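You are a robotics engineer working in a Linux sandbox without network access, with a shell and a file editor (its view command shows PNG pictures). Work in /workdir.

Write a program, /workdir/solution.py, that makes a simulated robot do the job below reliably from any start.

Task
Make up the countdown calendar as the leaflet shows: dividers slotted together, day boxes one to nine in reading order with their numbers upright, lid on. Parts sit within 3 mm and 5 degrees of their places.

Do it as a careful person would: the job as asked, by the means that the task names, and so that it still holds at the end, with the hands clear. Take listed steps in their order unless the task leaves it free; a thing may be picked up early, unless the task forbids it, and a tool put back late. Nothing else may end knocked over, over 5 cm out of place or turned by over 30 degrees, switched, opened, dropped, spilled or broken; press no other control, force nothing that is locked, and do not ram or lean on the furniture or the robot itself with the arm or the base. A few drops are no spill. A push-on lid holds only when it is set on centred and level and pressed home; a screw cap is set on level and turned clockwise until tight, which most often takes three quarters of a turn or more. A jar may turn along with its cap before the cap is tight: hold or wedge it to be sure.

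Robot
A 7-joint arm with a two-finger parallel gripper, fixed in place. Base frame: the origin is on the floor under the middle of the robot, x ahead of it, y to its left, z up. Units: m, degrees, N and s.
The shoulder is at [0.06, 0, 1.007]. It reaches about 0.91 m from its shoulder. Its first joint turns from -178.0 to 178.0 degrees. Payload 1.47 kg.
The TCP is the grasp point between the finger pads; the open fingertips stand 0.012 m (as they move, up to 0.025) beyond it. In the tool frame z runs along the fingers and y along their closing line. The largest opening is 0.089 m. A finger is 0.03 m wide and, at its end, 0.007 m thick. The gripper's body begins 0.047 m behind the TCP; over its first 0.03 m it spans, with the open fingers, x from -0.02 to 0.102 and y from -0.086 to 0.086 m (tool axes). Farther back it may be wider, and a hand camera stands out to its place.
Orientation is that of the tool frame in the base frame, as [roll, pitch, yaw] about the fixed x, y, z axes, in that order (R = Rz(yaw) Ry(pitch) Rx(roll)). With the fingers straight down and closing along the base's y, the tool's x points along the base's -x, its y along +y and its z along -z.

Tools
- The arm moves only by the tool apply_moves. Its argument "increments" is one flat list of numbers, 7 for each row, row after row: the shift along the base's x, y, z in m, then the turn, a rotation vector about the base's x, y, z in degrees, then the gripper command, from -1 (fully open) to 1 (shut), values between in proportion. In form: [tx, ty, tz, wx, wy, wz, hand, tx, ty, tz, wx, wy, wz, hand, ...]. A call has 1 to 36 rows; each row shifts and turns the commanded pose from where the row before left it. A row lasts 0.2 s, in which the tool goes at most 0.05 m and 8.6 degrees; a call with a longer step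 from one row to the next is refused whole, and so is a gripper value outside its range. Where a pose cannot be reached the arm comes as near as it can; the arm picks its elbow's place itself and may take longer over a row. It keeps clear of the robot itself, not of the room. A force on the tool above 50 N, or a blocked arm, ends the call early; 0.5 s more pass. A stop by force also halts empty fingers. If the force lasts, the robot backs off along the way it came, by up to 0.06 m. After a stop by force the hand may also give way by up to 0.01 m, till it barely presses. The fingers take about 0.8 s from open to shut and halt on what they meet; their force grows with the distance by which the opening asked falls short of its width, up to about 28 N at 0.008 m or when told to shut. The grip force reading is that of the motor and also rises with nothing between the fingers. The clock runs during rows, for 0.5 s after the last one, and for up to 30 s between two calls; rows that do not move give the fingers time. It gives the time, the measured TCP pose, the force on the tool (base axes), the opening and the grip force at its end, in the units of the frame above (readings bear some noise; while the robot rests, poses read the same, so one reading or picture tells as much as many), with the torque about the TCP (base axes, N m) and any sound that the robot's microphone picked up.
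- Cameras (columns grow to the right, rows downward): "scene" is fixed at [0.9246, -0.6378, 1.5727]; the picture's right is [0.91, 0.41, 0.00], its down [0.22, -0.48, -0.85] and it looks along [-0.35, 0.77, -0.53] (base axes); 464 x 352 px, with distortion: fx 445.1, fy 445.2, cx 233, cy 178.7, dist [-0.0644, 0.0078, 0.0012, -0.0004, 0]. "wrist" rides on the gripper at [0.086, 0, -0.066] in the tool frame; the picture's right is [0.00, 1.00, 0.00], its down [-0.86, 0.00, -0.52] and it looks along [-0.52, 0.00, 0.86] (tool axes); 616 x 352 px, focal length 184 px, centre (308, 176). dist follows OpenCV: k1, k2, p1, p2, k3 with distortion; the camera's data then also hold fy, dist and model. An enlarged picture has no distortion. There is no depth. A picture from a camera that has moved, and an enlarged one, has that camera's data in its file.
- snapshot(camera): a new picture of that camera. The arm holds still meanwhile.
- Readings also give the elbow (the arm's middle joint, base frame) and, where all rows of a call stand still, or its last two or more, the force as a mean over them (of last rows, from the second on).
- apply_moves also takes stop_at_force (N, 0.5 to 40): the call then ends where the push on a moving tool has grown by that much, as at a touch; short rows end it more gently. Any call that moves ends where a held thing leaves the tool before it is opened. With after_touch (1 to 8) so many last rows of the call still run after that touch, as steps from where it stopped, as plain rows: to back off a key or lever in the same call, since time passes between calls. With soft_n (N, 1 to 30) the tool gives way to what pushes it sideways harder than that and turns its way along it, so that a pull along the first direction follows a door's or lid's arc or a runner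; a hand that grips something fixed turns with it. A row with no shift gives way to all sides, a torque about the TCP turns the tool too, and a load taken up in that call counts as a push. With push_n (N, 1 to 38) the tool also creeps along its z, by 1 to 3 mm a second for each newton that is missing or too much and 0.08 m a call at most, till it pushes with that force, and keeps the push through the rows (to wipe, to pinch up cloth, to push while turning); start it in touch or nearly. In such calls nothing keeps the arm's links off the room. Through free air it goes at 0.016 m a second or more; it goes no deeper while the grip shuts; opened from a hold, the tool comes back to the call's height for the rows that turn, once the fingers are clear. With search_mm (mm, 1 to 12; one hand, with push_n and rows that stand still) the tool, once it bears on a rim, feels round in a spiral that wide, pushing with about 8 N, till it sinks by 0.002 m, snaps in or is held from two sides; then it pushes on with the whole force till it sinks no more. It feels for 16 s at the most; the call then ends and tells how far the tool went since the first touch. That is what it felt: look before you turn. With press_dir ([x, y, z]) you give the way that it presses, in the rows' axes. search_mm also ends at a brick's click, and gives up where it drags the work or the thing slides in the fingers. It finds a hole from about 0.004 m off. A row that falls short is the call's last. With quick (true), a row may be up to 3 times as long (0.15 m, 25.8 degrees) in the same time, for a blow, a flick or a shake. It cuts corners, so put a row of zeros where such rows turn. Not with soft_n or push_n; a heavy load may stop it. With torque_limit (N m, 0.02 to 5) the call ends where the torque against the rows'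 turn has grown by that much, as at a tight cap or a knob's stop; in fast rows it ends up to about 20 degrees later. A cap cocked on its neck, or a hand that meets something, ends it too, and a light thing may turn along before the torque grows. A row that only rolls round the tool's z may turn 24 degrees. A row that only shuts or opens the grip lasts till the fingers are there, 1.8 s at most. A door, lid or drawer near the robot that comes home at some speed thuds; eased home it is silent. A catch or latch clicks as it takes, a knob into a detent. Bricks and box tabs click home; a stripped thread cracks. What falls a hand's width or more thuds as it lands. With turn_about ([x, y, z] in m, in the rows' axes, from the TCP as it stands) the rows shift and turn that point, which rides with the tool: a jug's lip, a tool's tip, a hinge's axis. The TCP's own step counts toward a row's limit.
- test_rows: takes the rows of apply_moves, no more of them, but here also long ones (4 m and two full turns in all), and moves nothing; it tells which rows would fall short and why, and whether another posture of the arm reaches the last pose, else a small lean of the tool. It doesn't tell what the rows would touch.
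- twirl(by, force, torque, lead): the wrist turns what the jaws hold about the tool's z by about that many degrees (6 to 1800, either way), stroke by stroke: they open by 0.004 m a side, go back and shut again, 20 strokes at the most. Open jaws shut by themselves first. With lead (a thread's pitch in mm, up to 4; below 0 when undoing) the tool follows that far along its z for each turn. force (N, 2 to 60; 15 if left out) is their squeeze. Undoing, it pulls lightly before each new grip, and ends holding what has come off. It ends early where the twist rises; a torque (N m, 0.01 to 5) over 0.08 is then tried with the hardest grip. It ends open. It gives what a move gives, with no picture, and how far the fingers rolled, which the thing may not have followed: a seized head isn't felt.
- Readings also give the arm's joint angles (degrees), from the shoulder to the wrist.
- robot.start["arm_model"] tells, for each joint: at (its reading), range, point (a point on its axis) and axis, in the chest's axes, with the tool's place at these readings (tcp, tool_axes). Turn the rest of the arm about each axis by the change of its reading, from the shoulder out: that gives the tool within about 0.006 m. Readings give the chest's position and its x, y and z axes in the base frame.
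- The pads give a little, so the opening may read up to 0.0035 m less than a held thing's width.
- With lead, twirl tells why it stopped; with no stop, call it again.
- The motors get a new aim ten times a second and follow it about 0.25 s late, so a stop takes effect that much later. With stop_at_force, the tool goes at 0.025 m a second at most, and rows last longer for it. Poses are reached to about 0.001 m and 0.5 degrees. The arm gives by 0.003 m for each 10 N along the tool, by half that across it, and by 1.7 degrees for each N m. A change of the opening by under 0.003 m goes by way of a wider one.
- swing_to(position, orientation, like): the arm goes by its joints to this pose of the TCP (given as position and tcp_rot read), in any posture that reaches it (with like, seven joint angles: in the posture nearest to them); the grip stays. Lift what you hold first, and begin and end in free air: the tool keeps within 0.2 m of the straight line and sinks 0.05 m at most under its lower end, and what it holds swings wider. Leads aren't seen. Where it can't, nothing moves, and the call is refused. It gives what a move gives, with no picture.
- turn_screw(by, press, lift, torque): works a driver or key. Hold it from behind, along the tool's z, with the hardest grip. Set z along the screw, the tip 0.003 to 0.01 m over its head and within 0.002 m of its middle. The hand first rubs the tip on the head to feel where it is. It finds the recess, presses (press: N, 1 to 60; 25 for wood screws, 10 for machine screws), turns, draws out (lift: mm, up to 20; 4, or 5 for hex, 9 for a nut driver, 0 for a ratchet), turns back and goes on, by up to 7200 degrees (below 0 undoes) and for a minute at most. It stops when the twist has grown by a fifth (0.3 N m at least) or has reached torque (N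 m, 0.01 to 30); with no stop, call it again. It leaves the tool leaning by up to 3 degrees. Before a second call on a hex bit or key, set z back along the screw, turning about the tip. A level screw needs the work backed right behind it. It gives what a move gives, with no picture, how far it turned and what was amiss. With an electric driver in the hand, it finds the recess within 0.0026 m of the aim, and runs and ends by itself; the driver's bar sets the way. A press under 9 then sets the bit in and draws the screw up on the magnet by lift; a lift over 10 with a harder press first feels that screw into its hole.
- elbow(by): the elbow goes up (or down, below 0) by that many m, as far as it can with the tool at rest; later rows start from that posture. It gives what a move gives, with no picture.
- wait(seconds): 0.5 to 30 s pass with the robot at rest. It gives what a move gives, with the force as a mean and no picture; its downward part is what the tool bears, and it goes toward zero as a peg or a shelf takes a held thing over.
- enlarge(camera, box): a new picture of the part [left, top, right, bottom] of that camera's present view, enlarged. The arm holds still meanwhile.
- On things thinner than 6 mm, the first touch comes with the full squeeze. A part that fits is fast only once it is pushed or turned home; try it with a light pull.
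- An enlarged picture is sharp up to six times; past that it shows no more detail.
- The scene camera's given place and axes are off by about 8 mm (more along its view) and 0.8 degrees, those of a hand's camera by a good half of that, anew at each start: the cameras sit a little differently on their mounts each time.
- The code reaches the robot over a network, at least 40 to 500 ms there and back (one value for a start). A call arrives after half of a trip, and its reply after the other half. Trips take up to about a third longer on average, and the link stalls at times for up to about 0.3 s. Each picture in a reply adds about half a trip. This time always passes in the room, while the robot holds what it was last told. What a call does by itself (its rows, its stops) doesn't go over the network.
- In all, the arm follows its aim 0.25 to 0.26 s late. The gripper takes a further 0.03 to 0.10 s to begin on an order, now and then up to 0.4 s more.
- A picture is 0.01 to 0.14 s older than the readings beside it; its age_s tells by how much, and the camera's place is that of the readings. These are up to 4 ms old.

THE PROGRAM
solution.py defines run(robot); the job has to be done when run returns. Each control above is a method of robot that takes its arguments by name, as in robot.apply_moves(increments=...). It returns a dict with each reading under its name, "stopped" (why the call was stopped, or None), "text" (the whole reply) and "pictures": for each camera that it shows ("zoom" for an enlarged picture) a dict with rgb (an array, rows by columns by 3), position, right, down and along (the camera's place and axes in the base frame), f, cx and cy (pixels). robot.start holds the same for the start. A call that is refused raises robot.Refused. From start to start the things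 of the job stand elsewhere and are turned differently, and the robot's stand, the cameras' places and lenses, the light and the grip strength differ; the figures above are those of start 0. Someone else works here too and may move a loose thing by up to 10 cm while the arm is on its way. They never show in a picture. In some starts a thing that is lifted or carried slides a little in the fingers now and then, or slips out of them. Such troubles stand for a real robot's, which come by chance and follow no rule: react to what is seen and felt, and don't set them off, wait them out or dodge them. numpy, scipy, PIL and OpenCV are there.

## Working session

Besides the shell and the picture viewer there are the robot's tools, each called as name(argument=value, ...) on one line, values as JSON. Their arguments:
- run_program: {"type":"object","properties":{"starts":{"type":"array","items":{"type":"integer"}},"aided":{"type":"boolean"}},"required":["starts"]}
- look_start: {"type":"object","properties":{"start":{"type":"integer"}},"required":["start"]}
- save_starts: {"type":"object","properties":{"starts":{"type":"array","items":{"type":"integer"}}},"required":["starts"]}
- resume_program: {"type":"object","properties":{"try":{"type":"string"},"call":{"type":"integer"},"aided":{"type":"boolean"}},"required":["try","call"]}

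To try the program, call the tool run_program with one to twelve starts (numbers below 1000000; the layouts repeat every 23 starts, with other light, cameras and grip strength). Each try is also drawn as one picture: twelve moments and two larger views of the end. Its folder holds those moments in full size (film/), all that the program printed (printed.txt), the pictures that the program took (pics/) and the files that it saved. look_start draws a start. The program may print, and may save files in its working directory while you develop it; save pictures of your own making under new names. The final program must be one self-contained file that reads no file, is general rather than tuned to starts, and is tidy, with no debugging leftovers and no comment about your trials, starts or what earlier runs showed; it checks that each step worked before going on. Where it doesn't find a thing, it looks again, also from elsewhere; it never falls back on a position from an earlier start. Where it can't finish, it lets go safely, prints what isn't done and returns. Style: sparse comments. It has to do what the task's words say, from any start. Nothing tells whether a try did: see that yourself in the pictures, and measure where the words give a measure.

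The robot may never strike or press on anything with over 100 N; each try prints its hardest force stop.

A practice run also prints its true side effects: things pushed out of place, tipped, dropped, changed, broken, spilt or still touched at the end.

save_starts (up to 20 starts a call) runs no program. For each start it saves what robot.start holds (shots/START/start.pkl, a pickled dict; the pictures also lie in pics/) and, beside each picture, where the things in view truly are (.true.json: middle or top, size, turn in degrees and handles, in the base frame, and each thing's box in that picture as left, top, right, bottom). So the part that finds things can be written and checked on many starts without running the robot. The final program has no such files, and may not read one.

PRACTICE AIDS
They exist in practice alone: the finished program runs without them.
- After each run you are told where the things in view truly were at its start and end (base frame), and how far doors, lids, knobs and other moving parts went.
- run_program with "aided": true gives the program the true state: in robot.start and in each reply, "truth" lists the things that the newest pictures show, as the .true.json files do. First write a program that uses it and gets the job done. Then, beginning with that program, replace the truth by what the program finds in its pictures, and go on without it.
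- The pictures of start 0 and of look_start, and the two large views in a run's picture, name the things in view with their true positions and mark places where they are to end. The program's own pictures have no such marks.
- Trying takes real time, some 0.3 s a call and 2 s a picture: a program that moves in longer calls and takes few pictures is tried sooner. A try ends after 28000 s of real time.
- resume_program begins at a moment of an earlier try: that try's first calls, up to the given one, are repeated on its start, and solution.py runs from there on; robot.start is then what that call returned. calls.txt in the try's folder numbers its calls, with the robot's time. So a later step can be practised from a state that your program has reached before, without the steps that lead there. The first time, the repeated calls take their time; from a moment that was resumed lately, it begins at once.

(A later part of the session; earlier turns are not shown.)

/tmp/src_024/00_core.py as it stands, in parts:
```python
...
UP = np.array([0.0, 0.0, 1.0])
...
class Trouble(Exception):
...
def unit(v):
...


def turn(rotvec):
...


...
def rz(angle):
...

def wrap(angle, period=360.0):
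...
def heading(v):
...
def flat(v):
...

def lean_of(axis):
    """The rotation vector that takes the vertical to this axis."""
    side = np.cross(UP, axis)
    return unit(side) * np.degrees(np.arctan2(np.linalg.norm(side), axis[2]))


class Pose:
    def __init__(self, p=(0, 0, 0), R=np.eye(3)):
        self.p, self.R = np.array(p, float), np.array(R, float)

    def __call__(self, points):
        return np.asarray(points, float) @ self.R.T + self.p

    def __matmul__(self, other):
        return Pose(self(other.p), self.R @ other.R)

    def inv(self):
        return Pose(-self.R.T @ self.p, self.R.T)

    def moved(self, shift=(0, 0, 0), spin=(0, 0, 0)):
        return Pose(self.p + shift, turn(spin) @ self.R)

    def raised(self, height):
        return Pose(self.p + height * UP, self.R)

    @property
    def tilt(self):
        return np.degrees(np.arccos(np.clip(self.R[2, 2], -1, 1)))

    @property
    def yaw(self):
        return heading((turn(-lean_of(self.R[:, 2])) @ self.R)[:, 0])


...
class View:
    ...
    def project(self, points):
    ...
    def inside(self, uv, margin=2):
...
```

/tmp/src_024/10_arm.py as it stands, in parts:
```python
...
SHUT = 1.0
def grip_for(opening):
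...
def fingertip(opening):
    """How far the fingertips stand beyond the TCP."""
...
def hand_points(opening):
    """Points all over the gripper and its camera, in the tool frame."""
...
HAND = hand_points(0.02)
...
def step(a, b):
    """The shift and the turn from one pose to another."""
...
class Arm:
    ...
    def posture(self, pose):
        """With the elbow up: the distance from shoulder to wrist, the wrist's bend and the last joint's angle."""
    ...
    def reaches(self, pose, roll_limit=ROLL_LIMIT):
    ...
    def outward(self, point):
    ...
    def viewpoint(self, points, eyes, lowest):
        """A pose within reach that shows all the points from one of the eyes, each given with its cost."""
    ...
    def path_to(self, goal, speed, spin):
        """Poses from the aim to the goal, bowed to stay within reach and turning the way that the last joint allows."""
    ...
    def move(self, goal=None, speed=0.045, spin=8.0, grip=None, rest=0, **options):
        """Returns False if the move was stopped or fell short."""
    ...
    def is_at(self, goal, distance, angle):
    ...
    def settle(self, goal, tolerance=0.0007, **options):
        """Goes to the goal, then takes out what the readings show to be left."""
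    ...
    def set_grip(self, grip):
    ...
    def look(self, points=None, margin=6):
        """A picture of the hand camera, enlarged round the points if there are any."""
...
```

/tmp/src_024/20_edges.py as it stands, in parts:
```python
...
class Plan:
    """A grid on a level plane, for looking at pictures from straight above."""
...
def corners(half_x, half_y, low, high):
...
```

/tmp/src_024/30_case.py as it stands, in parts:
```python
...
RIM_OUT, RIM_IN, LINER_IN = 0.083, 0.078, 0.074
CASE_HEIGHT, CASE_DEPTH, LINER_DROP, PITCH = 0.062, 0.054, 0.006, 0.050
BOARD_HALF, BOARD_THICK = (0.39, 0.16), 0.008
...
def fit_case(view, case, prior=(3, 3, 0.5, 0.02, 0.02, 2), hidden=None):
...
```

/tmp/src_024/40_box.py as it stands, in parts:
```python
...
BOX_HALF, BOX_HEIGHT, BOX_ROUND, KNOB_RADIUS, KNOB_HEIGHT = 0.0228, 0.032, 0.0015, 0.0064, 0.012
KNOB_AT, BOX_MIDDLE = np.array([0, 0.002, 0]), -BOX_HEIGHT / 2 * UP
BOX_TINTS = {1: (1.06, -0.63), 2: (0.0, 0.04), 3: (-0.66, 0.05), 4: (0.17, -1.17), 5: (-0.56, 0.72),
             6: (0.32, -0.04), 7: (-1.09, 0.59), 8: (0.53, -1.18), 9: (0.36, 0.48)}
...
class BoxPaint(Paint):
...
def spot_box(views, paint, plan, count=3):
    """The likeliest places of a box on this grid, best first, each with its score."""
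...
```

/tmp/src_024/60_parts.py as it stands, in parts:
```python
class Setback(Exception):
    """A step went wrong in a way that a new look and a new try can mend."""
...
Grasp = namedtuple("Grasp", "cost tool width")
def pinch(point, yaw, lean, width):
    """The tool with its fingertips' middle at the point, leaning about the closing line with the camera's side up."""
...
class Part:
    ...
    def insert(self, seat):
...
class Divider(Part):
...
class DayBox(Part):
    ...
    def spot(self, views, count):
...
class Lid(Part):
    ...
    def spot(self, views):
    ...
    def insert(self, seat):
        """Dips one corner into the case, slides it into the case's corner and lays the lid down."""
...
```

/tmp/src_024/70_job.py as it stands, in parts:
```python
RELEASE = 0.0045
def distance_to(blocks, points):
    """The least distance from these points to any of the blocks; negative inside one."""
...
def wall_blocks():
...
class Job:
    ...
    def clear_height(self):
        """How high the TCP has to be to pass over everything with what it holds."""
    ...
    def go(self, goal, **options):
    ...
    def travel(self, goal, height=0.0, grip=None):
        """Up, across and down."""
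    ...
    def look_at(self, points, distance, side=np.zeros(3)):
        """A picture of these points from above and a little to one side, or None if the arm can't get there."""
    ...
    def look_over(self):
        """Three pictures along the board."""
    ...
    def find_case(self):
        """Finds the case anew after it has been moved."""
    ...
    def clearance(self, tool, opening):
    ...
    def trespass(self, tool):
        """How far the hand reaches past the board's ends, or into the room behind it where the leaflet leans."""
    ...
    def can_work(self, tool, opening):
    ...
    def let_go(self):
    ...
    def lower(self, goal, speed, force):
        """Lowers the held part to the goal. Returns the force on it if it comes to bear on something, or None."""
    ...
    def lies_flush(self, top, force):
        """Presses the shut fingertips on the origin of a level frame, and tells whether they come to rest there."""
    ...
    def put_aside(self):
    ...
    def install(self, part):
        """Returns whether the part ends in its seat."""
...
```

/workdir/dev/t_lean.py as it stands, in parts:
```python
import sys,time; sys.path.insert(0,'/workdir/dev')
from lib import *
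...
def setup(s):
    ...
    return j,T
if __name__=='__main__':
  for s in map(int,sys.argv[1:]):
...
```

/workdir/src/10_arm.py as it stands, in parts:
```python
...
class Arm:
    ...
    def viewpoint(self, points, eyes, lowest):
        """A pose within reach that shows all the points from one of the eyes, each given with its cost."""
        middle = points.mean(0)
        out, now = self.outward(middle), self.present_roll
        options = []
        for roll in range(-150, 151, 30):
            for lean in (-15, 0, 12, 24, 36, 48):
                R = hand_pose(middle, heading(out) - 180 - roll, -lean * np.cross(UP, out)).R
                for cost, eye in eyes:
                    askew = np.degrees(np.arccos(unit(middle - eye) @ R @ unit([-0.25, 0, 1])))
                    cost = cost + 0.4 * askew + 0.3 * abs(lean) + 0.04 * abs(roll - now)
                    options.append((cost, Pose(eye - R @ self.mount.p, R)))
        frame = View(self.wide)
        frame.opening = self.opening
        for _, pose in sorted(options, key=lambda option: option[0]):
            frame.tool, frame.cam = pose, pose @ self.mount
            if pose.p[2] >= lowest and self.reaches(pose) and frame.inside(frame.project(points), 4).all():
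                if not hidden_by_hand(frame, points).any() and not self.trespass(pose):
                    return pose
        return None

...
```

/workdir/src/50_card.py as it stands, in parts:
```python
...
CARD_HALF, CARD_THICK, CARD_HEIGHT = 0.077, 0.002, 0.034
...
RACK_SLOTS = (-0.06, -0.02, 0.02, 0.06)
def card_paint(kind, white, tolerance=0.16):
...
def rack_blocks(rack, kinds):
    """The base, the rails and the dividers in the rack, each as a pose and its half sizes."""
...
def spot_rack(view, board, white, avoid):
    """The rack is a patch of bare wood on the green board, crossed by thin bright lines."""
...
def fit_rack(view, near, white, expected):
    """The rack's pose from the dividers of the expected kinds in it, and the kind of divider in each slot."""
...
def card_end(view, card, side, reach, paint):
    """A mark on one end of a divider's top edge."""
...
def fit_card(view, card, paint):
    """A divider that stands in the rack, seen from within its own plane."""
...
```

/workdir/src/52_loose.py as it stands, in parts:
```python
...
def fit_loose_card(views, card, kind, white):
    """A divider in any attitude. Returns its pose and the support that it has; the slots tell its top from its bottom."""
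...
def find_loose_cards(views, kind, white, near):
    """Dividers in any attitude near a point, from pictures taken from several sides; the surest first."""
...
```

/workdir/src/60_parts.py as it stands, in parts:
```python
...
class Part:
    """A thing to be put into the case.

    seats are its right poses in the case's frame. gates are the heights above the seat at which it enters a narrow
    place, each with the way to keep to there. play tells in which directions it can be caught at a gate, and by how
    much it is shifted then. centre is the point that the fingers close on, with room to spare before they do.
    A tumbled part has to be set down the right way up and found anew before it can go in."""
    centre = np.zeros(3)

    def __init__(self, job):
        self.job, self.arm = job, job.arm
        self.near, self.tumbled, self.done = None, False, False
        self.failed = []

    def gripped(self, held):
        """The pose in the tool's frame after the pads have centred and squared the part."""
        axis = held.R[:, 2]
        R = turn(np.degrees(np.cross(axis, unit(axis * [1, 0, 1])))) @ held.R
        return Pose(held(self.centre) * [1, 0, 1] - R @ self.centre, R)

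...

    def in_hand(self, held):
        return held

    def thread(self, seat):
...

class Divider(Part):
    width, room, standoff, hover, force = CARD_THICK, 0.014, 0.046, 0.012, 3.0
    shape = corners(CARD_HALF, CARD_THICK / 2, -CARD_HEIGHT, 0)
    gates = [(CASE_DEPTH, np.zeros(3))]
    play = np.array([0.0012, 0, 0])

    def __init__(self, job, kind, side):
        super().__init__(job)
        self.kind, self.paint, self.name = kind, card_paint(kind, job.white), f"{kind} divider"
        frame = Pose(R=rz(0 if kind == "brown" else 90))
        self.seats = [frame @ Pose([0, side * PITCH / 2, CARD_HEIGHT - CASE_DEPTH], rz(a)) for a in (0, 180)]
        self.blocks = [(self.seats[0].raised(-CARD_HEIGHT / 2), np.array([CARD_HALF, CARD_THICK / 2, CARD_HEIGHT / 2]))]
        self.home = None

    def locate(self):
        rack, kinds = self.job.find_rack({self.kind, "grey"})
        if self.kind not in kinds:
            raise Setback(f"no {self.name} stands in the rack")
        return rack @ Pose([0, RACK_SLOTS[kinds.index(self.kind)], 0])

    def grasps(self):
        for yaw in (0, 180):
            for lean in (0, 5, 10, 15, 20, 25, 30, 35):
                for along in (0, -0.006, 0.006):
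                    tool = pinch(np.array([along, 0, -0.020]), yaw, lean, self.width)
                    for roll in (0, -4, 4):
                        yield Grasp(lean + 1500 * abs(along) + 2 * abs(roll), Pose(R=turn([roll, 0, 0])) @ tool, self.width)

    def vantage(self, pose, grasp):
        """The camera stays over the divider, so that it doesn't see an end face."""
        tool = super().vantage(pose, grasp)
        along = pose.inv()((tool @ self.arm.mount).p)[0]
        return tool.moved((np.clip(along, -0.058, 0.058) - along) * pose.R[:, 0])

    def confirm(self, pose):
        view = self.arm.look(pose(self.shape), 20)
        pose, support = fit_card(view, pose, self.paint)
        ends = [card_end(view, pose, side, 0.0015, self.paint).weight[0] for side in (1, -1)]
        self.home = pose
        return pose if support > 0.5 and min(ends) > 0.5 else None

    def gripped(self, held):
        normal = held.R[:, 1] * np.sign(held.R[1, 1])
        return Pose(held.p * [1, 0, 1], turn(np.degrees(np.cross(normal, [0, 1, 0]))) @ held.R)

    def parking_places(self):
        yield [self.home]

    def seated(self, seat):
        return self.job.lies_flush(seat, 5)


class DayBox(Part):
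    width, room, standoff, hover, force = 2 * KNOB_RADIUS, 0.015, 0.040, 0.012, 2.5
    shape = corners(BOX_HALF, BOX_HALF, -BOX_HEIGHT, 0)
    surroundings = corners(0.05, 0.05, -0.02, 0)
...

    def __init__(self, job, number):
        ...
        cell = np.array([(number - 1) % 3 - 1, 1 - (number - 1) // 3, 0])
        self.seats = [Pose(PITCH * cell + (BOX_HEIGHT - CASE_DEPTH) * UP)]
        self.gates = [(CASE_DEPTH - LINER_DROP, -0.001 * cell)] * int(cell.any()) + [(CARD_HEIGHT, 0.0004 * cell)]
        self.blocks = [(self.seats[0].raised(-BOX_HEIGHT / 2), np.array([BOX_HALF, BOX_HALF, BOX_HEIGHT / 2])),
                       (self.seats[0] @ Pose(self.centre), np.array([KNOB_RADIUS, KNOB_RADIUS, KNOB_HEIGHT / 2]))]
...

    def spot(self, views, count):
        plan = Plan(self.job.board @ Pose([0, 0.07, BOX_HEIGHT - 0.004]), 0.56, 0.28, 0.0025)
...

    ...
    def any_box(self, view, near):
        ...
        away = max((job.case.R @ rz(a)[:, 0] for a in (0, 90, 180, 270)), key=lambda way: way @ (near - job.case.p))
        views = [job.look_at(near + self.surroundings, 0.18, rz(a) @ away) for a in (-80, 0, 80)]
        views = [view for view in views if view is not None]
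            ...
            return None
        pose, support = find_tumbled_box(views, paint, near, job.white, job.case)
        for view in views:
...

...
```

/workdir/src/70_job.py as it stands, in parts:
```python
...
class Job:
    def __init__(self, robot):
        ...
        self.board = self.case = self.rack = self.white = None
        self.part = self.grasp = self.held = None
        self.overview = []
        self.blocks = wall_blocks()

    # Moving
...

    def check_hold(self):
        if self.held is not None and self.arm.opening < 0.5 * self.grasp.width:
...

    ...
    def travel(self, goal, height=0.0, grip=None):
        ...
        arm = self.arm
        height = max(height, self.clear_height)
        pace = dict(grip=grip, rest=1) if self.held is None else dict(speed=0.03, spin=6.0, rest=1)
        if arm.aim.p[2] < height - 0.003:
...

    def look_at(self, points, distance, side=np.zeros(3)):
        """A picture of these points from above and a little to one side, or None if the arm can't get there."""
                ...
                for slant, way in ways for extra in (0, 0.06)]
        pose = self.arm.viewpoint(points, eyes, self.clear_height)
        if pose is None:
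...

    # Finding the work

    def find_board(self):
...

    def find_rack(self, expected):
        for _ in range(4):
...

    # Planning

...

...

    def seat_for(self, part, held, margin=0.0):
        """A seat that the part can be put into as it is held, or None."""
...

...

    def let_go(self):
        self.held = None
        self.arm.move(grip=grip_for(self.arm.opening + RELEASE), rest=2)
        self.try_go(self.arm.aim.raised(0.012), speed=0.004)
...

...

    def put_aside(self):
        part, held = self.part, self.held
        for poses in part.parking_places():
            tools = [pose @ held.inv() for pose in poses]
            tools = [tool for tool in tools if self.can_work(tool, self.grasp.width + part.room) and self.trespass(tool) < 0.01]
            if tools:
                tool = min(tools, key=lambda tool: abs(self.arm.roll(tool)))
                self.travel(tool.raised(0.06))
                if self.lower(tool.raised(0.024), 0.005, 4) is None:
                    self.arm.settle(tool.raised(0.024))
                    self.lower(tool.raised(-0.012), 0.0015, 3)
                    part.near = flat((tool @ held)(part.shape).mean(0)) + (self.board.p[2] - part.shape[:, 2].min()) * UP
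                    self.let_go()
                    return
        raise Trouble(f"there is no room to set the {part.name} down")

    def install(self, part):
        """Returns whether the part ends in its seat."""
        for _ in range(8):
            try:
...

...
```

```bash
cd /workdir; cat > dev/ed.py <<'E'
def sub(f,a,b):
    s=open(f).read()
    if s.count(a)!=1: print('!!! MISS',f,s.count(a),a[:70]); return
    open(f,'w').write(s.replace(a,b))
def cut(f,a,b,new):
    s=open(f).read()
    if a not in s or b not in s[s.index(a):]: print('!!! MISS',f,a[:50],b[:50]); return
    i=s.index(a); j=s.index(b,i); open(f,'w').write(s[:i]+new+s[j:])
A,E,K,B,C,L,D,P,J=['/workdir/src/%s.py'%n for n in '10_arm 20_edges 30_case 40_box 50_card 52_loose 55_lid 60_parts 70_job'.split()]
CORE='/workdir/src/00_core.py'
E
cat > /tmp/e.py <<'EOF'
import sys; sys.path.insert(0,'/workdir/dev')
from ed import *
sub(A,'''        """A pose within reach that shows all the points from one of the eyes, each given with its cost."""''',
'''        """A pose within reach and above lowest([pose]) that shows the points from one of the eyes, given with costs."""''')
sub(A,'if pose.p[2] >= lowest and self.reaches(pose)','if pose.p[2] >= lowest([pose]) and self.reaches(pose)')
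sub(CORE,'''def lean_of(axis):''','''def slant(axis):
    """The angle between a unit vector and the vertical."""
    return np.degrees(np.arccos(np.clip(axis[2], -1, 1)))


def lean_of(axis):''')
sub(CORE,'return np.degrees(np.arccos(np.clip(self.R[2, 2], -1, 1)))','return slant(self.R[:, 2])')
cut(P,'    A tumbled part has to be set down','    def gripped(self, held):','''    A tumbled part is one that has fallen and may lie in any attitude, up to a height of tallest; clutter lies round
    it. The hand slants by steepest at most when it grasps."""
    centre, tallest, steepest = np.zeros(3), 0.0, 53

    def __init__(self, job):
        self.job, self.arm = job, job.arm
        self.near, self.parked, self.tumbled, self.done = None, None, False, False
        self.failed, self.clutter = [], []

    def onward_cost(self, grasp):
        return 22 * (self.job.seat_for(self, grasp.tool.inv(), 0.003) is None)

''')
sub(P,'''    def in_hand(self, held):
        return held
''','''    def ways(self, pose, tool):
        """The direction from which the fingers come, and the one in which they lift."""
        back = -tool.R[:, 2] if self.tumbled else pose.R[:, 2]
        return back, unit(back + UP)

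    def in_hand(self, held):
        return held
''')
cut(P,'class Divider(Part):','class DayBox(Part):','''class Divider(Part):
    """One that has fallen flat is taken by its long edges, stood on end against the case's wall, and grasped anew."""
    width, room, standoff, hover, force = CARD_THICK, 0.014, 0.046, 0.012, 3.0
    tallest, steepest = 2 * CARD_HALF + 0.01, 73
    shape = corners(CARD_HALF, CARD_THICK / 2, -CARD_HEIGHT, 0)
    gates = [(CASE_DEPTH, np.zeros(3))]
    play = np.array([0.0012, 0, 0])

    def __init__(self, job, kind, side):
        super().__init__(job)
        self.kind, self.paint, self.name = kind, card_paint(kind, job.white), f"{kind} divider"
        frame = Pose(R=rz(0 if kind == "brown" else 90))
        self.seats = [frame @ Pose([0, side * PITCH / 2, CARD_HEIGHT - CASE_DEPTH], rz(a)) for a in (0, 180)]
        self.blocks = [(self.seats[0] @ CARD_MIDDLE, np.array([CARD_HALF, CARD_THICK / 2, CARD_HEIGHT / 2]))]
        self.home = self.rests = None

    def locate(self):
        """Looks where it was last left, then in the rack, then all over the board."""
        job = self.job
        self.home, self.rests, self.clutter, self.tumbled = None, None, [], True
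        if self.near is not None:
            job.check_case()
            pose = self.parked and self.measure(self.parked) or self.search(self.near)
            if pose:
                return pose
        if job.find_rack({self.kind, "grey"}) and self.kind in job.racked:
            self.tumbled = False
            return job.rack @ Pose([0, RACK_SLOTS[job.racked.index(self.kind)], 0])
        places = [job.board([x, y, 0]) for x in (-0.3, -0.15, 0, 0.15, 0.3) for y in (-0.07, 0.08)]
        for near in sorted(places, key=lambda place: np.linalg.norm(place - (job.rack or job.case).p)):
            pose = self.search(near)
            if pose:
                return pose
        raise Setback(f"the {self.name} was not found")

    def search(self, near):
        job = self.job
        middle = flat(near) + (job.board.p[2] + 0.04) * UP
        views = job.look_round(middle + corners(0.115, 0.115, 0, 0), 0.22, self.arm.outward(middle), 120)
        axis = np.outer([-0.06, 0, 0.06], [1, 0, 0]) + CARD_MIDDLE.p
        racked = rack_blocks(job.rack, ["any"] * 4) if job.rack else []

        def lies_in(blocks, card):
            return all(distance_to(blocks, card(axis[[i]])) < 0.003 for i in range(3))

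        cards = find_loose_cards(views, self.kind, job.white, middle + 0.02 * UP) if views else []
        cards = [card for card in cards if not lies_in(job.blocks, job.case.inv() @ card)]
        for card in sorted(cards, key=lambda card: lies_in(racked, card))[:2]:
            card = self.measure(card)
            if card:
                self.clutter = [block for block in job.clutter(views, card(axis)) if not lies_in([block], card)]
                return card
        return None

    def measure(self, guess):
        job = self.job
        face = guess.R[:, 1] * np.sign(guess.R[2, 1])
        side = unit(flat(face) + 0.2 * self.arm.outward(guess.p))
        views = job.look_round(guess(self.shape), 0.2, side, 70, (24, 36))
        card, support = fit_loose_card(views, guess, self.kind, job.white) if views else (None, 0)
        if support < 0.5:
            return None
        job.peak = card(self.shape)[:, 2].max()
        return card

    def face_pinches(self, places, depths, rolls):
        for yaw, lean, along, depth in product((0, 180), range(0, 36, 5), places, depths):
            tool = pinch(np.array([along, 0, -depth]), yaw, lean, self.width)
            cost = lean + 1500 * min(abs(along), 0.005 + abs(along) / 3) + 1500 * (0.02 - depth)
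            for roll in rolls:
                yield Grasp(cost + 2 * abs(roll), Pose(R=turn([roll, 0, 0])) @ tool, self.width)

    def edge_pinches(self, places):
        for face, yaw, lean, along in product((90, -90), (0, 180), range(-30, 41, 10), places):
            for depth in (0.008, 0.005, 0.002):
                tool = Pose(R=turn([face, 0, 0])) @ pinch(np.array([along, 0, -depth]), yaw, lean, CARD_HEIGHT)
                yield Grasp(0.3 * abs(lean) + 300 * abs(along) + 2000 * (0.008 - depth), CARD_MIDDLE @ tool, CARD_HEIGHT)

    def grasps(self):
        yield from self.face_pinches((0, -0.006, 0.006), [0.02, 0.014][:1 + self.tumbled], (0, -4, 4))
        if self.tumbled:
            places = np.arange(-3, 4) * 0.015
            over = CARD_MIDDLE @ Pose(R=turn([180, 0, 0])) @ CARD_MIDDLE.inv()
            for grasp in self.face_pinches(places, [0.014], (0, -12, 12)):
                yield from (grasp, grasp._replace(tool=over @ grasp.tool))
            yield from self.edge_pinches(places)

    def leaning_places(self):
        """Poses on end inside the case, from which the divider can be grasped so that it goes into its seat."""
        job = self.job
        if self.rests is None:
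            good = [grasp.tool for grasp in self.face_pinches((0, -0.006, 0.006), [0.014], [0])
                    if job.seat_for(self, grasp.tool.inv(), 0.003)]
            wall = Pose([0, LINER_IN - CARD_THICK / 2 - 0.0015, -LINER_DROP], turn([-7, 0, 0]))
            on_end = wall @ Pose((CARD_HALF - CASE_DEPTH + LINER_DROP) * UP, turn([0, 90, 0]))
            poses = [job.case @ Pose(R=rz(a)) @ on_end @ Pose(R=turn([b, 0, 0]) @ rz(c)) @ CARD_MIDDLE.inv()
                     for a, b, c in product((0, 90, 180, 270), (0, 180), (0, 180))]
            self.rests = [pose for pose in poses if any(job.can_grasp(self, pose @ tool, self.width) for tool in good)]
        return self.rests

    def onward_cost(self, grasp):
        if self.job.seat_for(self, grasp.tool.inv(), 0.003):
            return 0
        tool = self.job.parking_tool(self.leaning_places(), grasp.tool.inv(), grasp.width + self.room)
        return np.inf if tool is None else 50 + 0.5 * slant(-tool.R[:, 2])

    def vantage(self, pose, grasp):
        """The camera stays over the divider, so that it doesn't see an end face."""
        if self.tumbled:
            return pose @ grasp @ Pose(-self.standoff * UP)
        tool = super().vantage(pose, grasp)
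        along = pose.inv()((tool @ self.arm.mount).p)[0]
        return tool.moved((np.clip(along, -0.058, 0.058) - along) * pose.R[:, 0])

    def ways(self, pose, tool):
        return super().ways(pose, tool)[0], UP

    def confirm(self, pose):
        if self.tumbled:
            return pose
        view = self.arm.look(pose(self.shape), 20)
        pose, support = fit_card(view, pose, self.paint)
        ends = [card_end(view, pose, side, 0.0015, self.paint).weight[0] for side in (1, -1)]
        self.home = pose
        return pose if support > 0.5 and min(ends) > 0.5 else None

    def gripped(self, held):
        axis = held.R[:, np.abs(held.R[1]).argmax()]
        R = turn(np.degrees(np.cross(axis * np.sign(axis[1]), [0, 1, 0]))) @ held.R
        return Pose((held @ CARD_MIDDLE).p * [1, 0, 1], R) @ CARD_MIDDLE.inv()

    def parking_places(self):
        if self.home and self.job.seat_for(self, self.job.held):
            yield [self.home]
        self.rests = None
        yield self.leaning_places()

    def seated(self, seat):
        return self.job.lies_flush(seat, 5)


''')
sub(P,'''        self.seats = [Pose(PITCH * cell + (BOX_HEIGHT - CASE_DEPTH) * UP)]
''','''        self.seat = Pose(PITCH * cell + (BOX_HEIGHT - CASE_DEPTH) * UP)
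''')
cut(P,'        self.blocks = [(self.seats[0].raised(-BOX_HEIGHT / 2)','    def spot(self, views, count)','''        self.blocks = [(self.seat @ Pose(BOX_MIDDLE), np.array([BOX_HALF, BOX_HALF, BOX_HEIGHT / 2])),
                       (self.seat @ Pose(self.centre), np.array([KNOB_RADIUS, KNOB_RADIUS, KNOB_HEIGHT / 2]))]
        self.view = None

    @property
    def seats(self):
        """A tumbled box has to be set down the right way up and found anew before it can go in."""
        return [] if self.tumbled else [self.seat]

    def gripped(self, held):
        return held if self.tumbled else super().gripped(held)

''')
cut(P,'        views = [job.look_at(near + self.surroundings, 0.18, rz(a) @ away)','        pose, support = find_tumbled_box','''        views = job.look_round(near + self.surroundings, 0.18, away, 80)
        if not views:
            return None
''')
sub(J,'''        self.overview = []
        self.blocks = wall_blocks()
''','''        self.overview, self.racked = [], []
        self.blocks, self.peak = wall_blocks(), 0.0
''')
cut(J,'    @property\n    def clear_height','    def check_hold','''    def clear_height(self, tools):
        """How high the TCP has to be for the hand and its load to pass over everything, turned as in these poses."""
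        points = HAND if self.held is None else np.vstack([HAND, self.held(self.part.shape)])
        sag = max(-(points @ tool.R[2]).min() for tool in tools)
        return max(self.board.p[2] + CASE_HEIGHT, self.peak) + 0.019 + max(sag, 0.026)

''')
sub(J,'''            self.held = None
            part.near = below''','''            self.held, self.peak = None, self.board.p[2] + part.tallest
            part.near = below''')
sub(J,'height = max(height, self.clear_height)\n','height = max(height, self.clear_height(arm.path_to(goal, 1, 15)))\n')
cut(J,'    def look_at(self','        pose = self.arm.viewpoint(points, eyes','''    def look_at(self, points, distance, side=np.zeros(3), slants=(12, 24)):
        """A picture of these points from above and a little to one side, or None if the arm can't get there."""
        ways = [turn(angle * rz(a)[:, 0])[:, 2] for angle in slants for a in range(0, 360, 45)]
        eyes = [(0.5 * slant(way) + 200 * extra - 200 * way @ side, points.mean(0) + (distance + extra) * way)
                for way in ways for extra in (0, 0.06, 0.12)]
''')
sub(J,'''    # Finding the work
''','''    def look_round(self, points, distance, side, apart, slants=(12, 24)):
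        """Pictures from this side and from this many degrees to its left and right; none unless there are two."""
        views = [self.look_at(points, distance, rz(a) @ side, slants) for a in (-apart, 0, apart)]
        views = [view for view in views if view is not None]
        return views if len(views) > 1 else []

    # Finding the work
''')
cut(J,'    def find_rack(self, expected):','    # Planning','''    def check_case(self):
        view = self.look_at(self.case(corners(0.1, 0.1, 0, 0)), 0.24)
        case, support = fit_case(view, self.case) if view else (None, 0)
        if support < 0.4:
            self.find_case()
        else:
            self.case = case

    def find_rack(self, expected):
        """Finds the rack by the dividers in it, and notes the kind in each slot. Returns whether it was found."""
        rack = self.rack
        for _ in range(4):
            if rack is None:
                _, rack = max((spot_rack(view, self.board, self.white, self.case) for view in self.overview),
                              key=lambda f: f[0])
            view = self.look_at(rack(corners(0.09, 0.085, 0, 0)), 0.22)
            if view is not None:
                _, near = spot_rack(view, self.board, self.white, self.case)
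                rack, kinds, worth = fit_rack(view, near, self.white, expected)
                if worth > 0.5 and view.inside(view.project(rack(corners(0.082, 0.062, 0, 0)))).all():
                    self.rack, self.racked = rack, kinds
                    return True
                if worth > 0.5:
                    continue
            rack = None
            self.look_over()
        return False

    def clutter(self, views, points):
        """Blocks for the board, the case's floor, the rack, and the boxes that the views show beside these points."""
        blocks = [(self.board.raised(-0.013), np.array([*BOARD_HALF, 0.01])),
                  (self.case.raised(-CASE_DEPTH - 0.013), np.array([RIM_IN, RIM_IN, 0.01]))]
        blocks += rack_blocks(self.rack, self.racked) if self.rack else []
        plan = Plan(Pose(flat(points.mean(0)) + (self.board.p[2] + BOX_HEIGHT - 0.004) * UP), 0.18, 0.18, 0.0025)
        for number in BOX_TINTS:
            (score, point), = spot_box(views, BoxPaint(number, self.white), plan, 1)
            if score > 0.3 and np.linalg.norm((points - point)[:, :2], axis=1).min() > 0.033:
                blocks.append((Pose(point - 0.008 * UP), np.array([0.028, 0.028, 0.02])))
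        return blocks

''')
cut(J,'    def seat_for(self, part','    def let_go(self):','''    def can_grasp(self, part, tool, width):
        return slant(-tool.R[:, 2]) < part.steepest and self.can_work(tool, width + part.room + 0.002)

    def seat_for(self, part, held, margin=0.0):
        """A seat that the part can be put into as it is held, or None."""
        tools = [(seat, self.case @ seat @ held.inv()) for seat in part.seats]
        tools.sort(key=lambda t: abs(self.arm.roll(t[1])))
        return next((seat for seat, tool in tools if self.can_work(tool, part.width + RELEASE + margin)), None)

    def parking_tool(self, poses, held, opening):
        """The easiest pose of the hand that brings what it holds to one of these poses, or None."""
        tools = [pose @ held.inv() for pose in poses]
        tools = sorted((tool for tool in tools if tool.R[2, 2] < 0), key=lambda tool: abs(self.arm.roll(tool)))
        return next((tool for tool in tools if self.can_work(tool, opening) and self.trespass(tool) < 0.01), None)

    def choose_grasp(self, part, pose):
        def first_cost(grasp):
            tool = pose @ grasp.tool
            tried = sum(np.all(np.abs(step(tool, failed)) < [0.01] * 3 + [20] * 3) for failed in part.failed)
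            return grasp.cost + 0.03 * abs(self.arm.roll(tool)) + 120 * tried

        best = (np.inf, None)
        grasps = (grasp for grasp in part.grasps() if slant(-pose.R @ grasp.tool.R[:, 2]) < part.steepest)
        for cost, grasp in sorted(((first_cost(grasp), grasp) for grasp in grasps), key=lambda option: option[0]):
            if cost >= best[0]:
                break
            tool = pose @ grasp.tool
            if self.can_grasp(part, tool, grasp.width):
                overlap = max(0.002 - distance_to(part.clutter, tool(hand_points(grasp.width + part.room))), 0)
                cost += 1500 * self.trespass(tool) + 40 * (overlap > 0) + 5000 * overlap
                if cost < best[0]:
                    best = min(best, (cost + part.onward_cost(grasp), grasp), key=lambda option: option[0])
        if best[1] is None:
            raise Setback(f"the {part.name} cannot be reached where it lies")
        return best[1]

    # Handling

    def pick(self, part):
        arm = self.arm
        pose = part.locate()
        part.near, part.parked = pose.p, None
        grasp = self.choose_grasp(part, pose)
        vantage = part.vantage(pose, grasp.tool)
        self.travel(vantage, grip=grip_for(grasp.width + part.room))
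        arm.settle(vantage, 0.0015)
        pose = part.confirm(pose)
        if pose is None:
            raise Setback(f"the {part.name} is no longer where it was seen")
        goal = pose @ grasp.tool
        back, lift = part.ways(pose, goal)
        above = goal.moved(0.55 * part.standoff * back)
        part.failed.append(goal)
        self.go(above, speed=0.005, stop_at_force=4)
        arm.settle(above)
        if arm.move(goal, speed=0.002, stop_at_force=3):
            arm.settle(goal, 0.001)
        elif not arm.is_at(goal, 0.003, 3):
            raise Setback(f"the fingers met something on their way to the {part.name}")
        arm.set_grip(SHUT)
        if abs(arm.opening - grasp.width) > min(0.003, 0.6 * grasp.width):
            self.let_go()
            raise Setback(f"the grasp of the {part.name} failed")
        part.failed.pop()
        self.part, self.grasp, self.held, self.peak = part, grasp, part.gripped(arm.pose.inv() @ pose), 0.0
        self.go(arm.aim.moved(0.02 * lift), speed=0.004, stop_at_force=12)

''')
sub(J,'''    def let_go(self):
        self.held = None
        self.arm.move(grip=grip_for(self.arm.opening + RELEASE), rest=2)''','''    def let_go(self, room=RELEASE):
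        self.held = None
        self.arm.move(grip=grip_for(self.arm.opening + room), rest=2)''')
cut(J,'    def put_aside(self):','    def install(self, part):','''    def put_aside(self):
        part, held = self.part, self.held
        for poses in part.parking_places():
            tool = self.parking_tool(poses, held, self.grasp.width + part.room)
            if tool is None:
                continue
            self.travel(tool.raised(0.06))
            if self.lower(tool.raised(0.024), 0.005, 4) is None:
                self.arm.settle(tool.raised(0.024))
                self.lower(tool.raised(-0.012), 0.0015, 3)
                part.parked = self.arm.pose @ held
                body = part.parked(part.shape)
                part.near = flat(body.mean(0)) + (self.board.p[2] - part.shape[:, 2].min()) * UP
                self.peak = body[:, 2].max()
                self.let_go(part.room)
                return
        raise Trouble(f"there is no room to set the {part.name} down")

''')
EOF
python /tmp/e.py; python dev/t_lean.py 0 1 2 3 4 5 6 7 8 9 10 11
```

```text
0 r=0.59 yaw-6 0:0,0,0,0,0,0,0,0  0:0,0,0,0,0,0,0,0  0:0,0,0,0,0,0,0,0  0:0,0,0,0,0,0,0,0 2s
1 r=0.59 yaw-10 0:0,0,0,0,0,0,0,0  0:0,0,0,0,0,0,0,0  0:0,0,0,0,0,0,0,0  0:0,0,0,0,0,0,0,0 2s
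2 r=0.54 yaw-6 0:0,0,0,0,0,0,0,0  0:0,0,0,0,0,0,0,0  0:0,0,0,0,0,0,0,0  0:0,0,0,0,0,0,0,0 2s
3 r=0.51 yaw-18 0:0,0,0,0,0,0,0,0  0:0,0,0,0,0,0,0,0  0:0,0,0,0,0,0,0,0  0:0,0,0,0,0,0,0,0 2s
4 r=0.47 yaw-8 0:0,0,0,0,0,0,0,0  0:0,0,0,0,0,0,0,0  0:0,0,0,0,0,0,0,0  0:0,0,0,0,0,0,0,0 3s
5 r=0.49 yaw10 0:0,0,0,0,0,0,0,0  0:0,0,0,0,0,0,0,0  0:0,0,0,0,0,0,0,0  0:0,0,0,0,0,0,0,0 3s
6 r=0.42 yaw0 0:0,0,0,0,0,0,0,0  0:0,0,0,0,0,0,0,0  0:0,0,0,0,0,0,0,0  0:0,0,0,0,0,0,0,0 2s
7 r=0.53 yaw-6 0:0,0,0,0,0,0,0,0  0:0,0,0,0,0,0,0,0  0:0,0,0,0,0,0,0,0  0:0,0,0,0,0,0,0,0 1s
8 r=0.51 yaw-18 0:0,0,0,0,0,0,0,0  0:0,0,0,0,0,0,0,0  0:0,0,0,0,0,0,0,0  0:0,0,0,0,0,0,0,0 1s
9 r=0.49 yaw-1 0:0,0,0,0,0,0,0,0  0:0,0,0,0,0,0,0,0  0:0,0,0,0,0,0,0,0  0:0,0,0,0,0,0,0,0 2s
10 r=0.46 yaw-9 0:0,0,0,0,0,0,0,0  0:0,0,0,0,0,0,0,0  0:0,0,0,0,0,0,0,0  0:0,0,0,0,0,0,0,0 2s
11 r=0.48 yaw-19 0:0,0,0,0,0,0,0,0  0:0,0,0,0,0,0,0,0  0:0,0,0,0,0,0,0,0  0:0,0,0,0,0,0,0,0 2s
```

```bash
cd /workdir; cat > /tmp/a.py <<'E'
import sys; sys.path.insert(0,'/workdir/dev')
from t_lean import *
j,T=setup(int(sys.argv[1])); p=Divider(j,'brown',1); p.tumbled=True
G=list(p.face_pinches((0,),[0.014],[0]))
print([int(j.seat_for(p,g.tool.inv(),0.003) is not None) for g in G])
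wall = Pose([0, LINER_IN - CARD_THICK / 2 - 0.0015, -LINER_DROP], turn([-7, 0, 0]))
on_end = wall @ Pose((CARD_HALF - CASE_DEPTH + LINER_DROP) * UP, turn([0, 90, 0]))
for a,b,c in product((0, 90, 180, 270), (0, 180), (0, 180)):
    pose=j.case @ Pose(R=rz(a)) @ on_end @ Pose(R=turn([b, 0, 0]) @ rz(c)) @ CARD_MIDDLE.inv()
    for g in (G[6],G[14]):
        t=pose@g.tool
        if slant(-t.R[:,2])<80: print(a,b,c,'slant %.0f dir %.0f'%(slant(-t.R[:,2]),wrap(heading(t.R[:,2])-heading(j.arm.outward(t.p)))),np.array(j.arm.posture(t)),np.array(j.arm.posture(t.raised(.07))),'%.1f'%(j.clearance(t,.018)*1e3))
E
python /tmp/a.py 5
```

```text
[1, 1, 1, 1, 1, 1, 1, 1, 1, 1, 1, 1, 1, 1, 1, 1]
0 0 0 slant 60 dir 105 [ 0.6  98.59 52.9 ] [  0.6  103.48  57.69] -18.7
0 0 180 slant 60 dir 105 [ 0.6  98.59 52.9 ] [  0.6  103.48  57.69] -18.7
0 180 0 slant 60 dir -88 [  0.53  81.6  -52.41] [  0.54  85.86 -58.2 ] -18.7
0 180 180 slant 60 dir -88 [  0.53  81.6  -52.41] [  0.54  85.86 -58.2 ] -18.7
90 0 0 slant 60 dir -175 [  0.68 139.6    2.97] [  0.69 145.4    2.29] -18.7
90 0 180 slant 60 dir -175 [  0.68 139.6    2.97] [  0.69 145.4    2.29] -18.7
90 180 0 slant 60 dir -3 [  0.28  32.42 -10.91] [  0.3   18.09 -10.35] -18.7
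90 180 180 slant 60 dir -3 [  0.28  32.42 -10.91] [  0.3   18.09 -10.35] -18.7
180 0 0 slant 60 dir -77 [  0.37  71.77 -23.78] [  0.37  77.11 -32.61] -18.7
180 0 180 slant 60 dir -77 [  0.37  71.77 -23.78] [  0.37  77.11 -32.61] -18.7
180 180 0 slant 60 dir 102 [ 0.46 86.07 22.77] [ 0.46 92.52 28.53] -18.7
180 180 180 slant 60 dir 102 [ 0.46 86.07 22.77] [ 0.46 92.52 28.53] -18.7
270 0 0 slant 60 dir 24 [ 0.31 38.2  31.14] [ 0.31 30.38 45.05] -18.7
270 0 180 slant 60 dir 24 [ 0.31 38.2  31.14] [ 0.31 30.38 45.05] -18.7
270 180 0 slant 60 dir -166 [  0.7  138.61 -21.58] [  0.71 144.13 -23.28] -18.7
270 180 180 slant 60 dir -166 [  0.7  138.61 -21.58] [  0.71 144.13 -23.28] -18.7
```

```bash
cd /workdir; cat > /tmp/e.py <<'EOF'
import sys; sys.path.insert(0,'/workdir/dev')
from ed import *
cut(P,'    def face_pinches(self','    def edge_pinches','''    def face_pinches(self, leans, places, depth, rolls=(0,)):
        for yaw, lean, along, roll in product((0, 180), leans, places, rolls):
            tool = Pose(R=turn([roll, 0, 0])) @ pinch(np.array([along, 0, -depth]), yaw, lean, self.width)
            yield Grasp(abs(lean) + 1500 * min(abs(along), 0.005 + abs(along) / 3) + 2 * abs(roll), tool, self.width)

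''')
cut(P,'''    def grasps(self):
        yield from self.face_pinches((0, -0.006''','            wall = Pose([0, LINER_IN','''    def grasps(self):
        if not self.tumbled:
            yield from self.face_pinches(range(0, 36, 5), (0, -0.006, 0.006), 0.02, (0, -4, 4))
            return
        places = np.arange(-3, 4) * 0.015
        over = CARD_MIDDLE @ Pose(R=turn([180, 0, 0])) @ CARD_MIDDLE.inv()
        for grasp in self.face_pinches(range(-25, 36, 5), (*places, -0.006, 0.006), 0.015, (0, -12, 12)):
            yield from (grasp, grasp._replace(tool=over @ grasp.tool))
        yield from self.edge_pinches(places)

    def leaning_places(self):
        """Poses on end inside the case, from which the divider can be grasped so that it goes into its seat."""
        job = self.job
        if self.rests is None:
            good = [grasp.tool for grasp in self.face_pinches((-20, -25), (0, -0.006, 0.006), 0.015)
                    if job.seat_for(self, grasp.tool.inv(), 0.003)]
''')
sub(P,'2 * CARD_HALF + 0.01, 73','2 * CARD_HALF + 0.01, 77')
EOF
python /tmp/e.py; python dev/t_lean.py $(seq 0 22)
```

```text
0 r=0.59 yaw-6 8:16,12,10,6,4,4,10,16  8:16,10,10,6,4,4,10,16  8:16,10,10,6,4,4,10,16  8:16,10,10,6,4,4,10,16 5s
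1 r=0.59 yaw-10 8:12,12,10,6,4,4,10,10  8:12,10,10,6,4,4,10,10  8:12,10,10,6,4,4,10,10  8:12,10,10,6,4,4,10,10 4s
2 r=0.54 yaw-6 10:20,20,16,6,4,4,12,20  10:20,18,16,6,4,4,12,20  10:20,18,16,6,4,4,12,20  10:20,18,16,6,4,4,12,20 6s
3 r=0.51 yaw-18 8:20,14,10,6,4,8,12,20  8:20,12,10,6,4,8,12,20  6:20,12,10,6,4,8,12,20  6:20,12,10,6,4,8,12,20 5s
4 r=0.47 yaw-8 6:20,20,16,6,4,4,10,16  6:20,18,16,6,4,4,10,16  6:20,18,16,6,4,4,10,16  6:20,18,16,6,4,4,10,16 4s
5 r=0.49 yaw10 6:20,20,16,6,4,4,10,16  6:20,18,16,6,4,4,10,16  6:20,18,16,6,4,4,10,16  6:20,18,16,6,4,4,10,16 5s
6 r=0.42 yaw0 4:0,0,0,0,4,0,0,0  4:0,0,0,0,4,0,0,0  4:0,0,0,0,4,0,0,0  4:0,0,0,0,4,0,0,0 2s
7 r=0.53 yaw-6 10:20,20,16,6,4,4,12,20  10:20,18,16,6,4,4,12,20  10:20,18,16,6,4,4,12,20  10:20,18,16,6,4,4,12,20 7s
8 r=0.51 yaw-18 8:20,14,10,6,4,8,12,20  8:20,12,10,6,4,8,12,20  6:20,12,10,6,4,8,12,20  6:20,12,10,6,4,8,12,20 5s
9 r=0.49 yaw-1 8:0,0,0,0,4,8,12,20  8:0,0,0,0,4,8,12,20  4:0,0,0,0,4,0,0,0  4:0,0,0,0,4,0,0,0 3s
10 r=0.46 yaw-9 6:20,20,16,6,4,4,10,16  6:20,18,16,6,4,4,10,16  6:20,18,16,6,4,4,10,16  6:20,18,16,6,4,4,10,16 5s
11 r=0.48 yaw-19 6:20,20,10,6,4,8,10,16  6:20,18,10,6,4,8,10,16  6:20,18,10,6,4,8,10,16  6:20,18,10,6,4,8,10,16 5s
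12 r=0.56 yaw-4 8:20,20,16,6,4,4,10,20  8:20,18,16,6,4,4,10,20  8:20,18,16,6,4,4,10,20  8:20,18,16,6,4,4,10,20 6s
13 r=0.53 yaw-1 8:0,0,0,0,4,0,8,20  8:0,0,0,0,4,0,8,20  8:0,0,0,0,4,0,8,20  8:0,0,0,0,4,0,8,20 3s
14 r=0.49 yaw12 8:20,20,16,6,4,8,12,20  8:20,18,16,6,4,8,12,20  6:20,18,16,6,4,4,10,16  6:20,18,16,6,4,4,10,16 5s
15 r=0.48 yaw-5 6:20,20,16,6,4,4,10,16  6:20,18,16,6,4,4,10,16  6:20,18,16,6,4,4,10,16  6:20,18,16,6,4,4,10,16 5s
16 r=0.54 yaw-25 8:18,22,12,6,4,8,12,20  8:18,22,12,6,4,8,12,20  8:18,22,12,6,4,8,12,20  8:18,20,12,6,4,8,12,20 5s
17 r=0.52 yaw21 8:16,18,10,6,4,8,12,20  8:16,16,10,6,4,8,12,20  6:12,16,10,6,4,8,12,20  6:12,16,10,6,4,8,12,20 4s
18 r=0.64 yaw-11 6:12,12,10,6,2,4,10,10  6:12,10,10,6,2,4,10,10  0:0,0,0,0,0,0,0,0  0:0,0,0,0,0,0,0,0 2s
19 r=0.51 yaw-1 8:0,0,0,0,4,0,12,20  8:0,0,0,0,4,0,12,20  8:0,0,0,0,4,0,12,20  8:0,0,0,0,4,0,12,20 3s
20 r=0.62 yaw-14 8:12,12,10,6,4,4,10,10  8:12,10,10,6,4,4,10,10  0:0,0,0,0,0,0,0,0  0:0,0,0,0,0,0,0,0 2s
21 r=0.52 yaw-5 10:20,20,16,6,4,4,12,20  10:20,20,16,6,4,4,12,20  10:20,20,16,6,4,4,12,20  10:20,18,16,6,4,4,12,20 6s
22 r=0.55 yaw0 8:0,0,0,0,4,0,4,20  8:0,0,0,0,4,0,4,20  8:0,0,0,0,4,0,4,20  8:0,0,0,0,4,0,4,20 4s
```

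```bash
cd /workdir; cat > /tmp/a.py <<'E'
import sys; sys.path.insert(0,'/workdir/dev')
from t_lean import *
j,T=setup(int(sys.argv[1])); p=Divider(j,'brown',1); p.tumbled=True
print(j.board.inv()(j.case.p))
G=[g for g in p.edge_pinches([.03]) if abs(g.tool.R[0,2])<.01 and abs(g.tool([0,0,fingertip(.034)])[1])<0.003]
for pose in p.leaning_places():
    for g in G:
        t=pose@g.tool
        if t.R[2,2]<0 and j.clearance(t,.048)>0: print('slant %.0f dir %.0f'%(slant(-t.R[:,2]),wrap(heading(t.R[:,2])-heading(j.arm.outward(t.p)))),np.array(j.arm.posture(t)),np.array(j.arm.posture(t.raised(.07))),'%.1f'%(j.clearance(t,.048)*1e3),j.trespass(t))
E
python /tmp/a.py 13;python /tmp/a.py 6; python /tmp/a.py 5
```

```text
[-0.    0.02  0.06]
slant 83 dir -1 [  0.36  61.41 179.25] [  0.36  50.14 178.82] 25.5 0.0
slant 83 dir -1 [  0.36  61.41 179.25] [  0.36  50.14 178.82] 25.5 0.0
slant 83 dir 179 [   0.71  157.33 -178.08] [   0.71  162.96 -177.57] 25.5 0.0
slant 83 dir 179 [   0.71  157.33 -178.08] [   0.71  162.96 -177.57] 25.5 0.0
[ 0.08 -0.1   0.06]
slant 83 dir 1 [   0.24   71.22 -179.68] [   0.24   54.49 -179.23] 25.5 0.0
slant 83 dir 1 [   0.24   71.22 -179.68] [   0.24   54.49 -179.23] 25.5 0.0
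[0.01 0.04 0.06]
slant 83 dir 9 [   0.32   65.74 -175.02] [   0.31   53.65 -171.3 ] 25.5 0.0
slant 83 dir 9 [   0.32   65.74 -175.02] [   0.31   53.65 -171.3 ] 25.5 0.0
slant 83 dir -73 [  0.46  89.91 150.31] [  0.45  91.78 143.25] 25.5 0.0
```

```bash
cd /workdir; cat > /tmp/e.py <<'EOF'
import sys; sys.path.insert(0,'/workdir/dev')
from ed import *
sub(P,'self.face_pinches(range(-25, 36, 5), (*places, -0.006, 0.006), 0.015, (0, -12, 12))','self.face_pinches((-25, *range(-20, 51, 10)), (*places, -0.006, 0.006), 0.015, (0, -12, 12))')
cut(P,'    def leaning_places(self):','    def vantage(self, pose, grasp):\n        """The camera stays','''    def find_stations(self):
        """Lists of poses to set the divider down in, each with the cost of getting from there to its seat."""
        job = self.job
        across_corner = [job.case @ Pose(R=rz(a)) @ Pose([0, 0.052, CARD_HEIGHT], rz(b))
                         for a, b in product((45, 135, 225, 315), (0, 180))]
        wall = Pose([0, LINER_IN - CARD_THICK / 2 - 0.0015, -LINER_DROP], turn([-7, 0, 0]))
        upright = wall @ Pose((CARD_HALF - CASE_DEPTH + LINER_DROP) * UP, turn([0, 90, 0]))
        on_end = [job.case @ Pose(R=rz(a)) @ upright @ Pose(R=turn([b, 0, 0]) @ rz(c)) @ CARD_MIDDLE.inv()
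                  for a, b, c in product((0, 90, 180, 270), (0, 180), (0, 180))]

        def within_reach(leans, places):
            tools = [grasp.tool for grasp in self.face_pinches(leans, places, 0.015)]
            return [pose for pose in on_end if any(job.can_grasp(self, pose @ tool, self.width) for tool in tools)]

        return [(40, across_corner), (60, within_reach((-20, -25), [0])), (90, within_reach((40, 50), (-0.03, 0.03)))]

    def onward_cost(self, grasp):
        job, held = self.job, grasp.tool.inv()
        if job.seat_for(self, held, 0.003):
            return 0
        self.stations = self.stations or self.find_stations()
        for cost, poses in self.stations:
            tool = job.parking_tool(poses, held, grasp.width + self.room + 0.002)
            if tool:
                return cost + 0.5 * slant(-tool.R[:, 2])
        return np.inf

''')
sub(P,'''        self.rests = None
        yield self.leaning_places()
''','''        yield from (poses for _, poses in self.find_stations())
''')
sub(P,'self.home = self.rests = None','self.home = self.stations = None')
sub(P,'self.home, self.rests, self.clutter','self.home, self.stations, self.clutter')
sub(P,'''    """One that has fallen flat is taken by its long edges, stood on end against the case's wall, and grasped anew."""''','''    """One that has fallen flat is taken by its long edges, stood on end against the case's wall and grasped anew by
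    its faces. If it can't go in from there, it is first stood across a corner of the case."""''')
EOF
python /tmp/e.py; cat >> dev/t_lean.py <<'E'
E
python - <<'E'
s=open('/workdir/dev/t_lean.py').read()
i=s.index("if __name__")
s=s[:i]+'''def chain(j,p,pose):
    out=[]
    for _ in range(5):
        p.tumbled=True; p.stations=None
        try: g=j.choose_grasp(p,pose)
        except Setback: return out+['X']
        t=pose@g.tool; held=g.tool.inv()
        out.append('%s%.0f'%('E' if g.width>.01 else 'F',slant(-t.R[:,2])))
        if j.seat_for(p,held): return out
        j.held=held; p.clutter=[]
        for poses in p.parking_places():
            t=j.parking_tool(poses,held,g.width+p.room)
            if t: break
        out[-1]+='>%.0f'%slant(-t.R[:,2]); pose=t@held
    return out+['LOOP']
if __name__=='__main__':
  for s in map(int,sys.argv[1:]):
    j,T=setup(s); t0=time.time(); out=[]; rng=np.random.default_rng(s)
    for i,p in enumerate([Divider(j,k,sd) for k in('brown','grey') for sd in(1,-1)]):
        if i in (0,3):
          for z in (0.001,0.04):
            p.clutter=[(j.board.raised(-0.013), np.array([*BOARD_HALF, 0.01]))]
            pose=Pose(j.board([j.board.inv()(j.case.p)[0]+rng.choice([-.19,.19]),0,z]),rz(rng.uniform(0,360))@turn([90,0,0]))@CARD_MIDDLE.inv()
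            out.append(','.join(chain(j,p,pose)))
        j.blocks+=p.blocks
    print(s,'r=%.2f yaw%d'%(np.hypot(j.case.p[0]-.06,j.case.p[1]),wrap(j.case.yaw-heading(j.arm.outward(j.case.p)),90)),'  '.join(out),'%.0fs'%(time.time()-t0),flush=True)
'''
open('/workdir/dev/t_lean.py','w').write(s)
E
(python dev/t_lean.py $(seq 0 2 22) > /tmp/o1 2>&1 &  python dev/t_lean.py $(seq 1 2 22) > /tmp/o2 2>&1; wait); cat /tmp/o1 /tmp/o2 | sort -n
```

```text
0 r=0.59 yaw-6 E0>83,F65  E10>73,F65  E0>83,F65  E40>43,F65 35s
1 r=0.59 yaw-10 E0>83,F70  E10>73,F70  E0>83,F70  E40>43,F70 30s
2 r=0.54 yaw-6 E0>83,F65  E40>43,F70  E0>83,F65  E20>63,F65 34s
3 r=0.51 yaw-18 E0>83,F70  E20>63,F70  E10>87,E43>43,F70  E40>43,F70 39s
4 r=0.47 yaw-8 E0>83,F65  E20>77,F65  E0>83,F65  E40>43,F65 37s
5 r=0.49 yaw10 E0>83,F65  E20>77,F65  E0>83,F65  E40>43,F65 37s
6 r=0.42 yaw0 E0>83,F60  E10>73,F70  E0>83,F50>40,F0  E10>73,F70 35s
7 r=0.53 yaw-6 E0>83,F65  E40>43,F70  E0>83,F65  E40>43,F70 38s
8 r=0.51 yaw-18 E0>83,F70  E40>43,F70  E0>83,F70  E40>43,F70 40s
9 r=0.49 yaw-1 E10>73,F70  E10>73,F70  E10>73,F70  E10>73,F70 26s
10 r=0.46 yaw-9 E0>83,F65  E40>43,F65  E0>83,F65  E10>73,F65 38s
11 r=0.48 yaw-19 E0>83,F70  E20>63,F70  E10>73,F70  E40>43,F70 43s
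12 r=0.56 yaw-4 E0>83,F65  E10>87,F65  E0>83,F65  E10>87,F65 24s
13 r=0.53 yaw-1 E10>73,F70  E40>43,F70  X  E40>43,F70 28s
14 r=0.49 yaw12 E0>83,F70  E40>43,F70  E10>87,F70  E20>77,F70 33s
15 r=0.48 yaw-5 E0>83,F65  E40>43,F65  E0>83,F65  E10>73,F65 38s
16 r=0.54 yaw-25 E0>83,F70  E20>63,F70  E0>83,F70  E40>43,F65 33s
17 r=0.52 yaw21 E0>83,F70  E10>73,F70  E0>83,F70  E40>43,F70 43s
18 r=0.64 yaw-11 E0>83,F70  E20>63,F70  E0>83,F70>20,F0  E20>63,F70>20,F0 37s
19 r=0.51 yaw-1 E10>73,F70  E20>63,F65  E10>73,F70  E10>73,F70 32s
20 r=0.62 yaw-14 E0>83,F70  E10>73,F70  E0>83,F70>20,F0  E10>73,F70>20,F0 42s
21 r=0.52 yaw-5 E0>83,F65  E40>43,F70  E0>83,F65  E40>43,F65 47s
22 r=0.55 yaw0 E10>73,F70  E40>43,F70  E10>73,F70  E40>43,F70 38s
```

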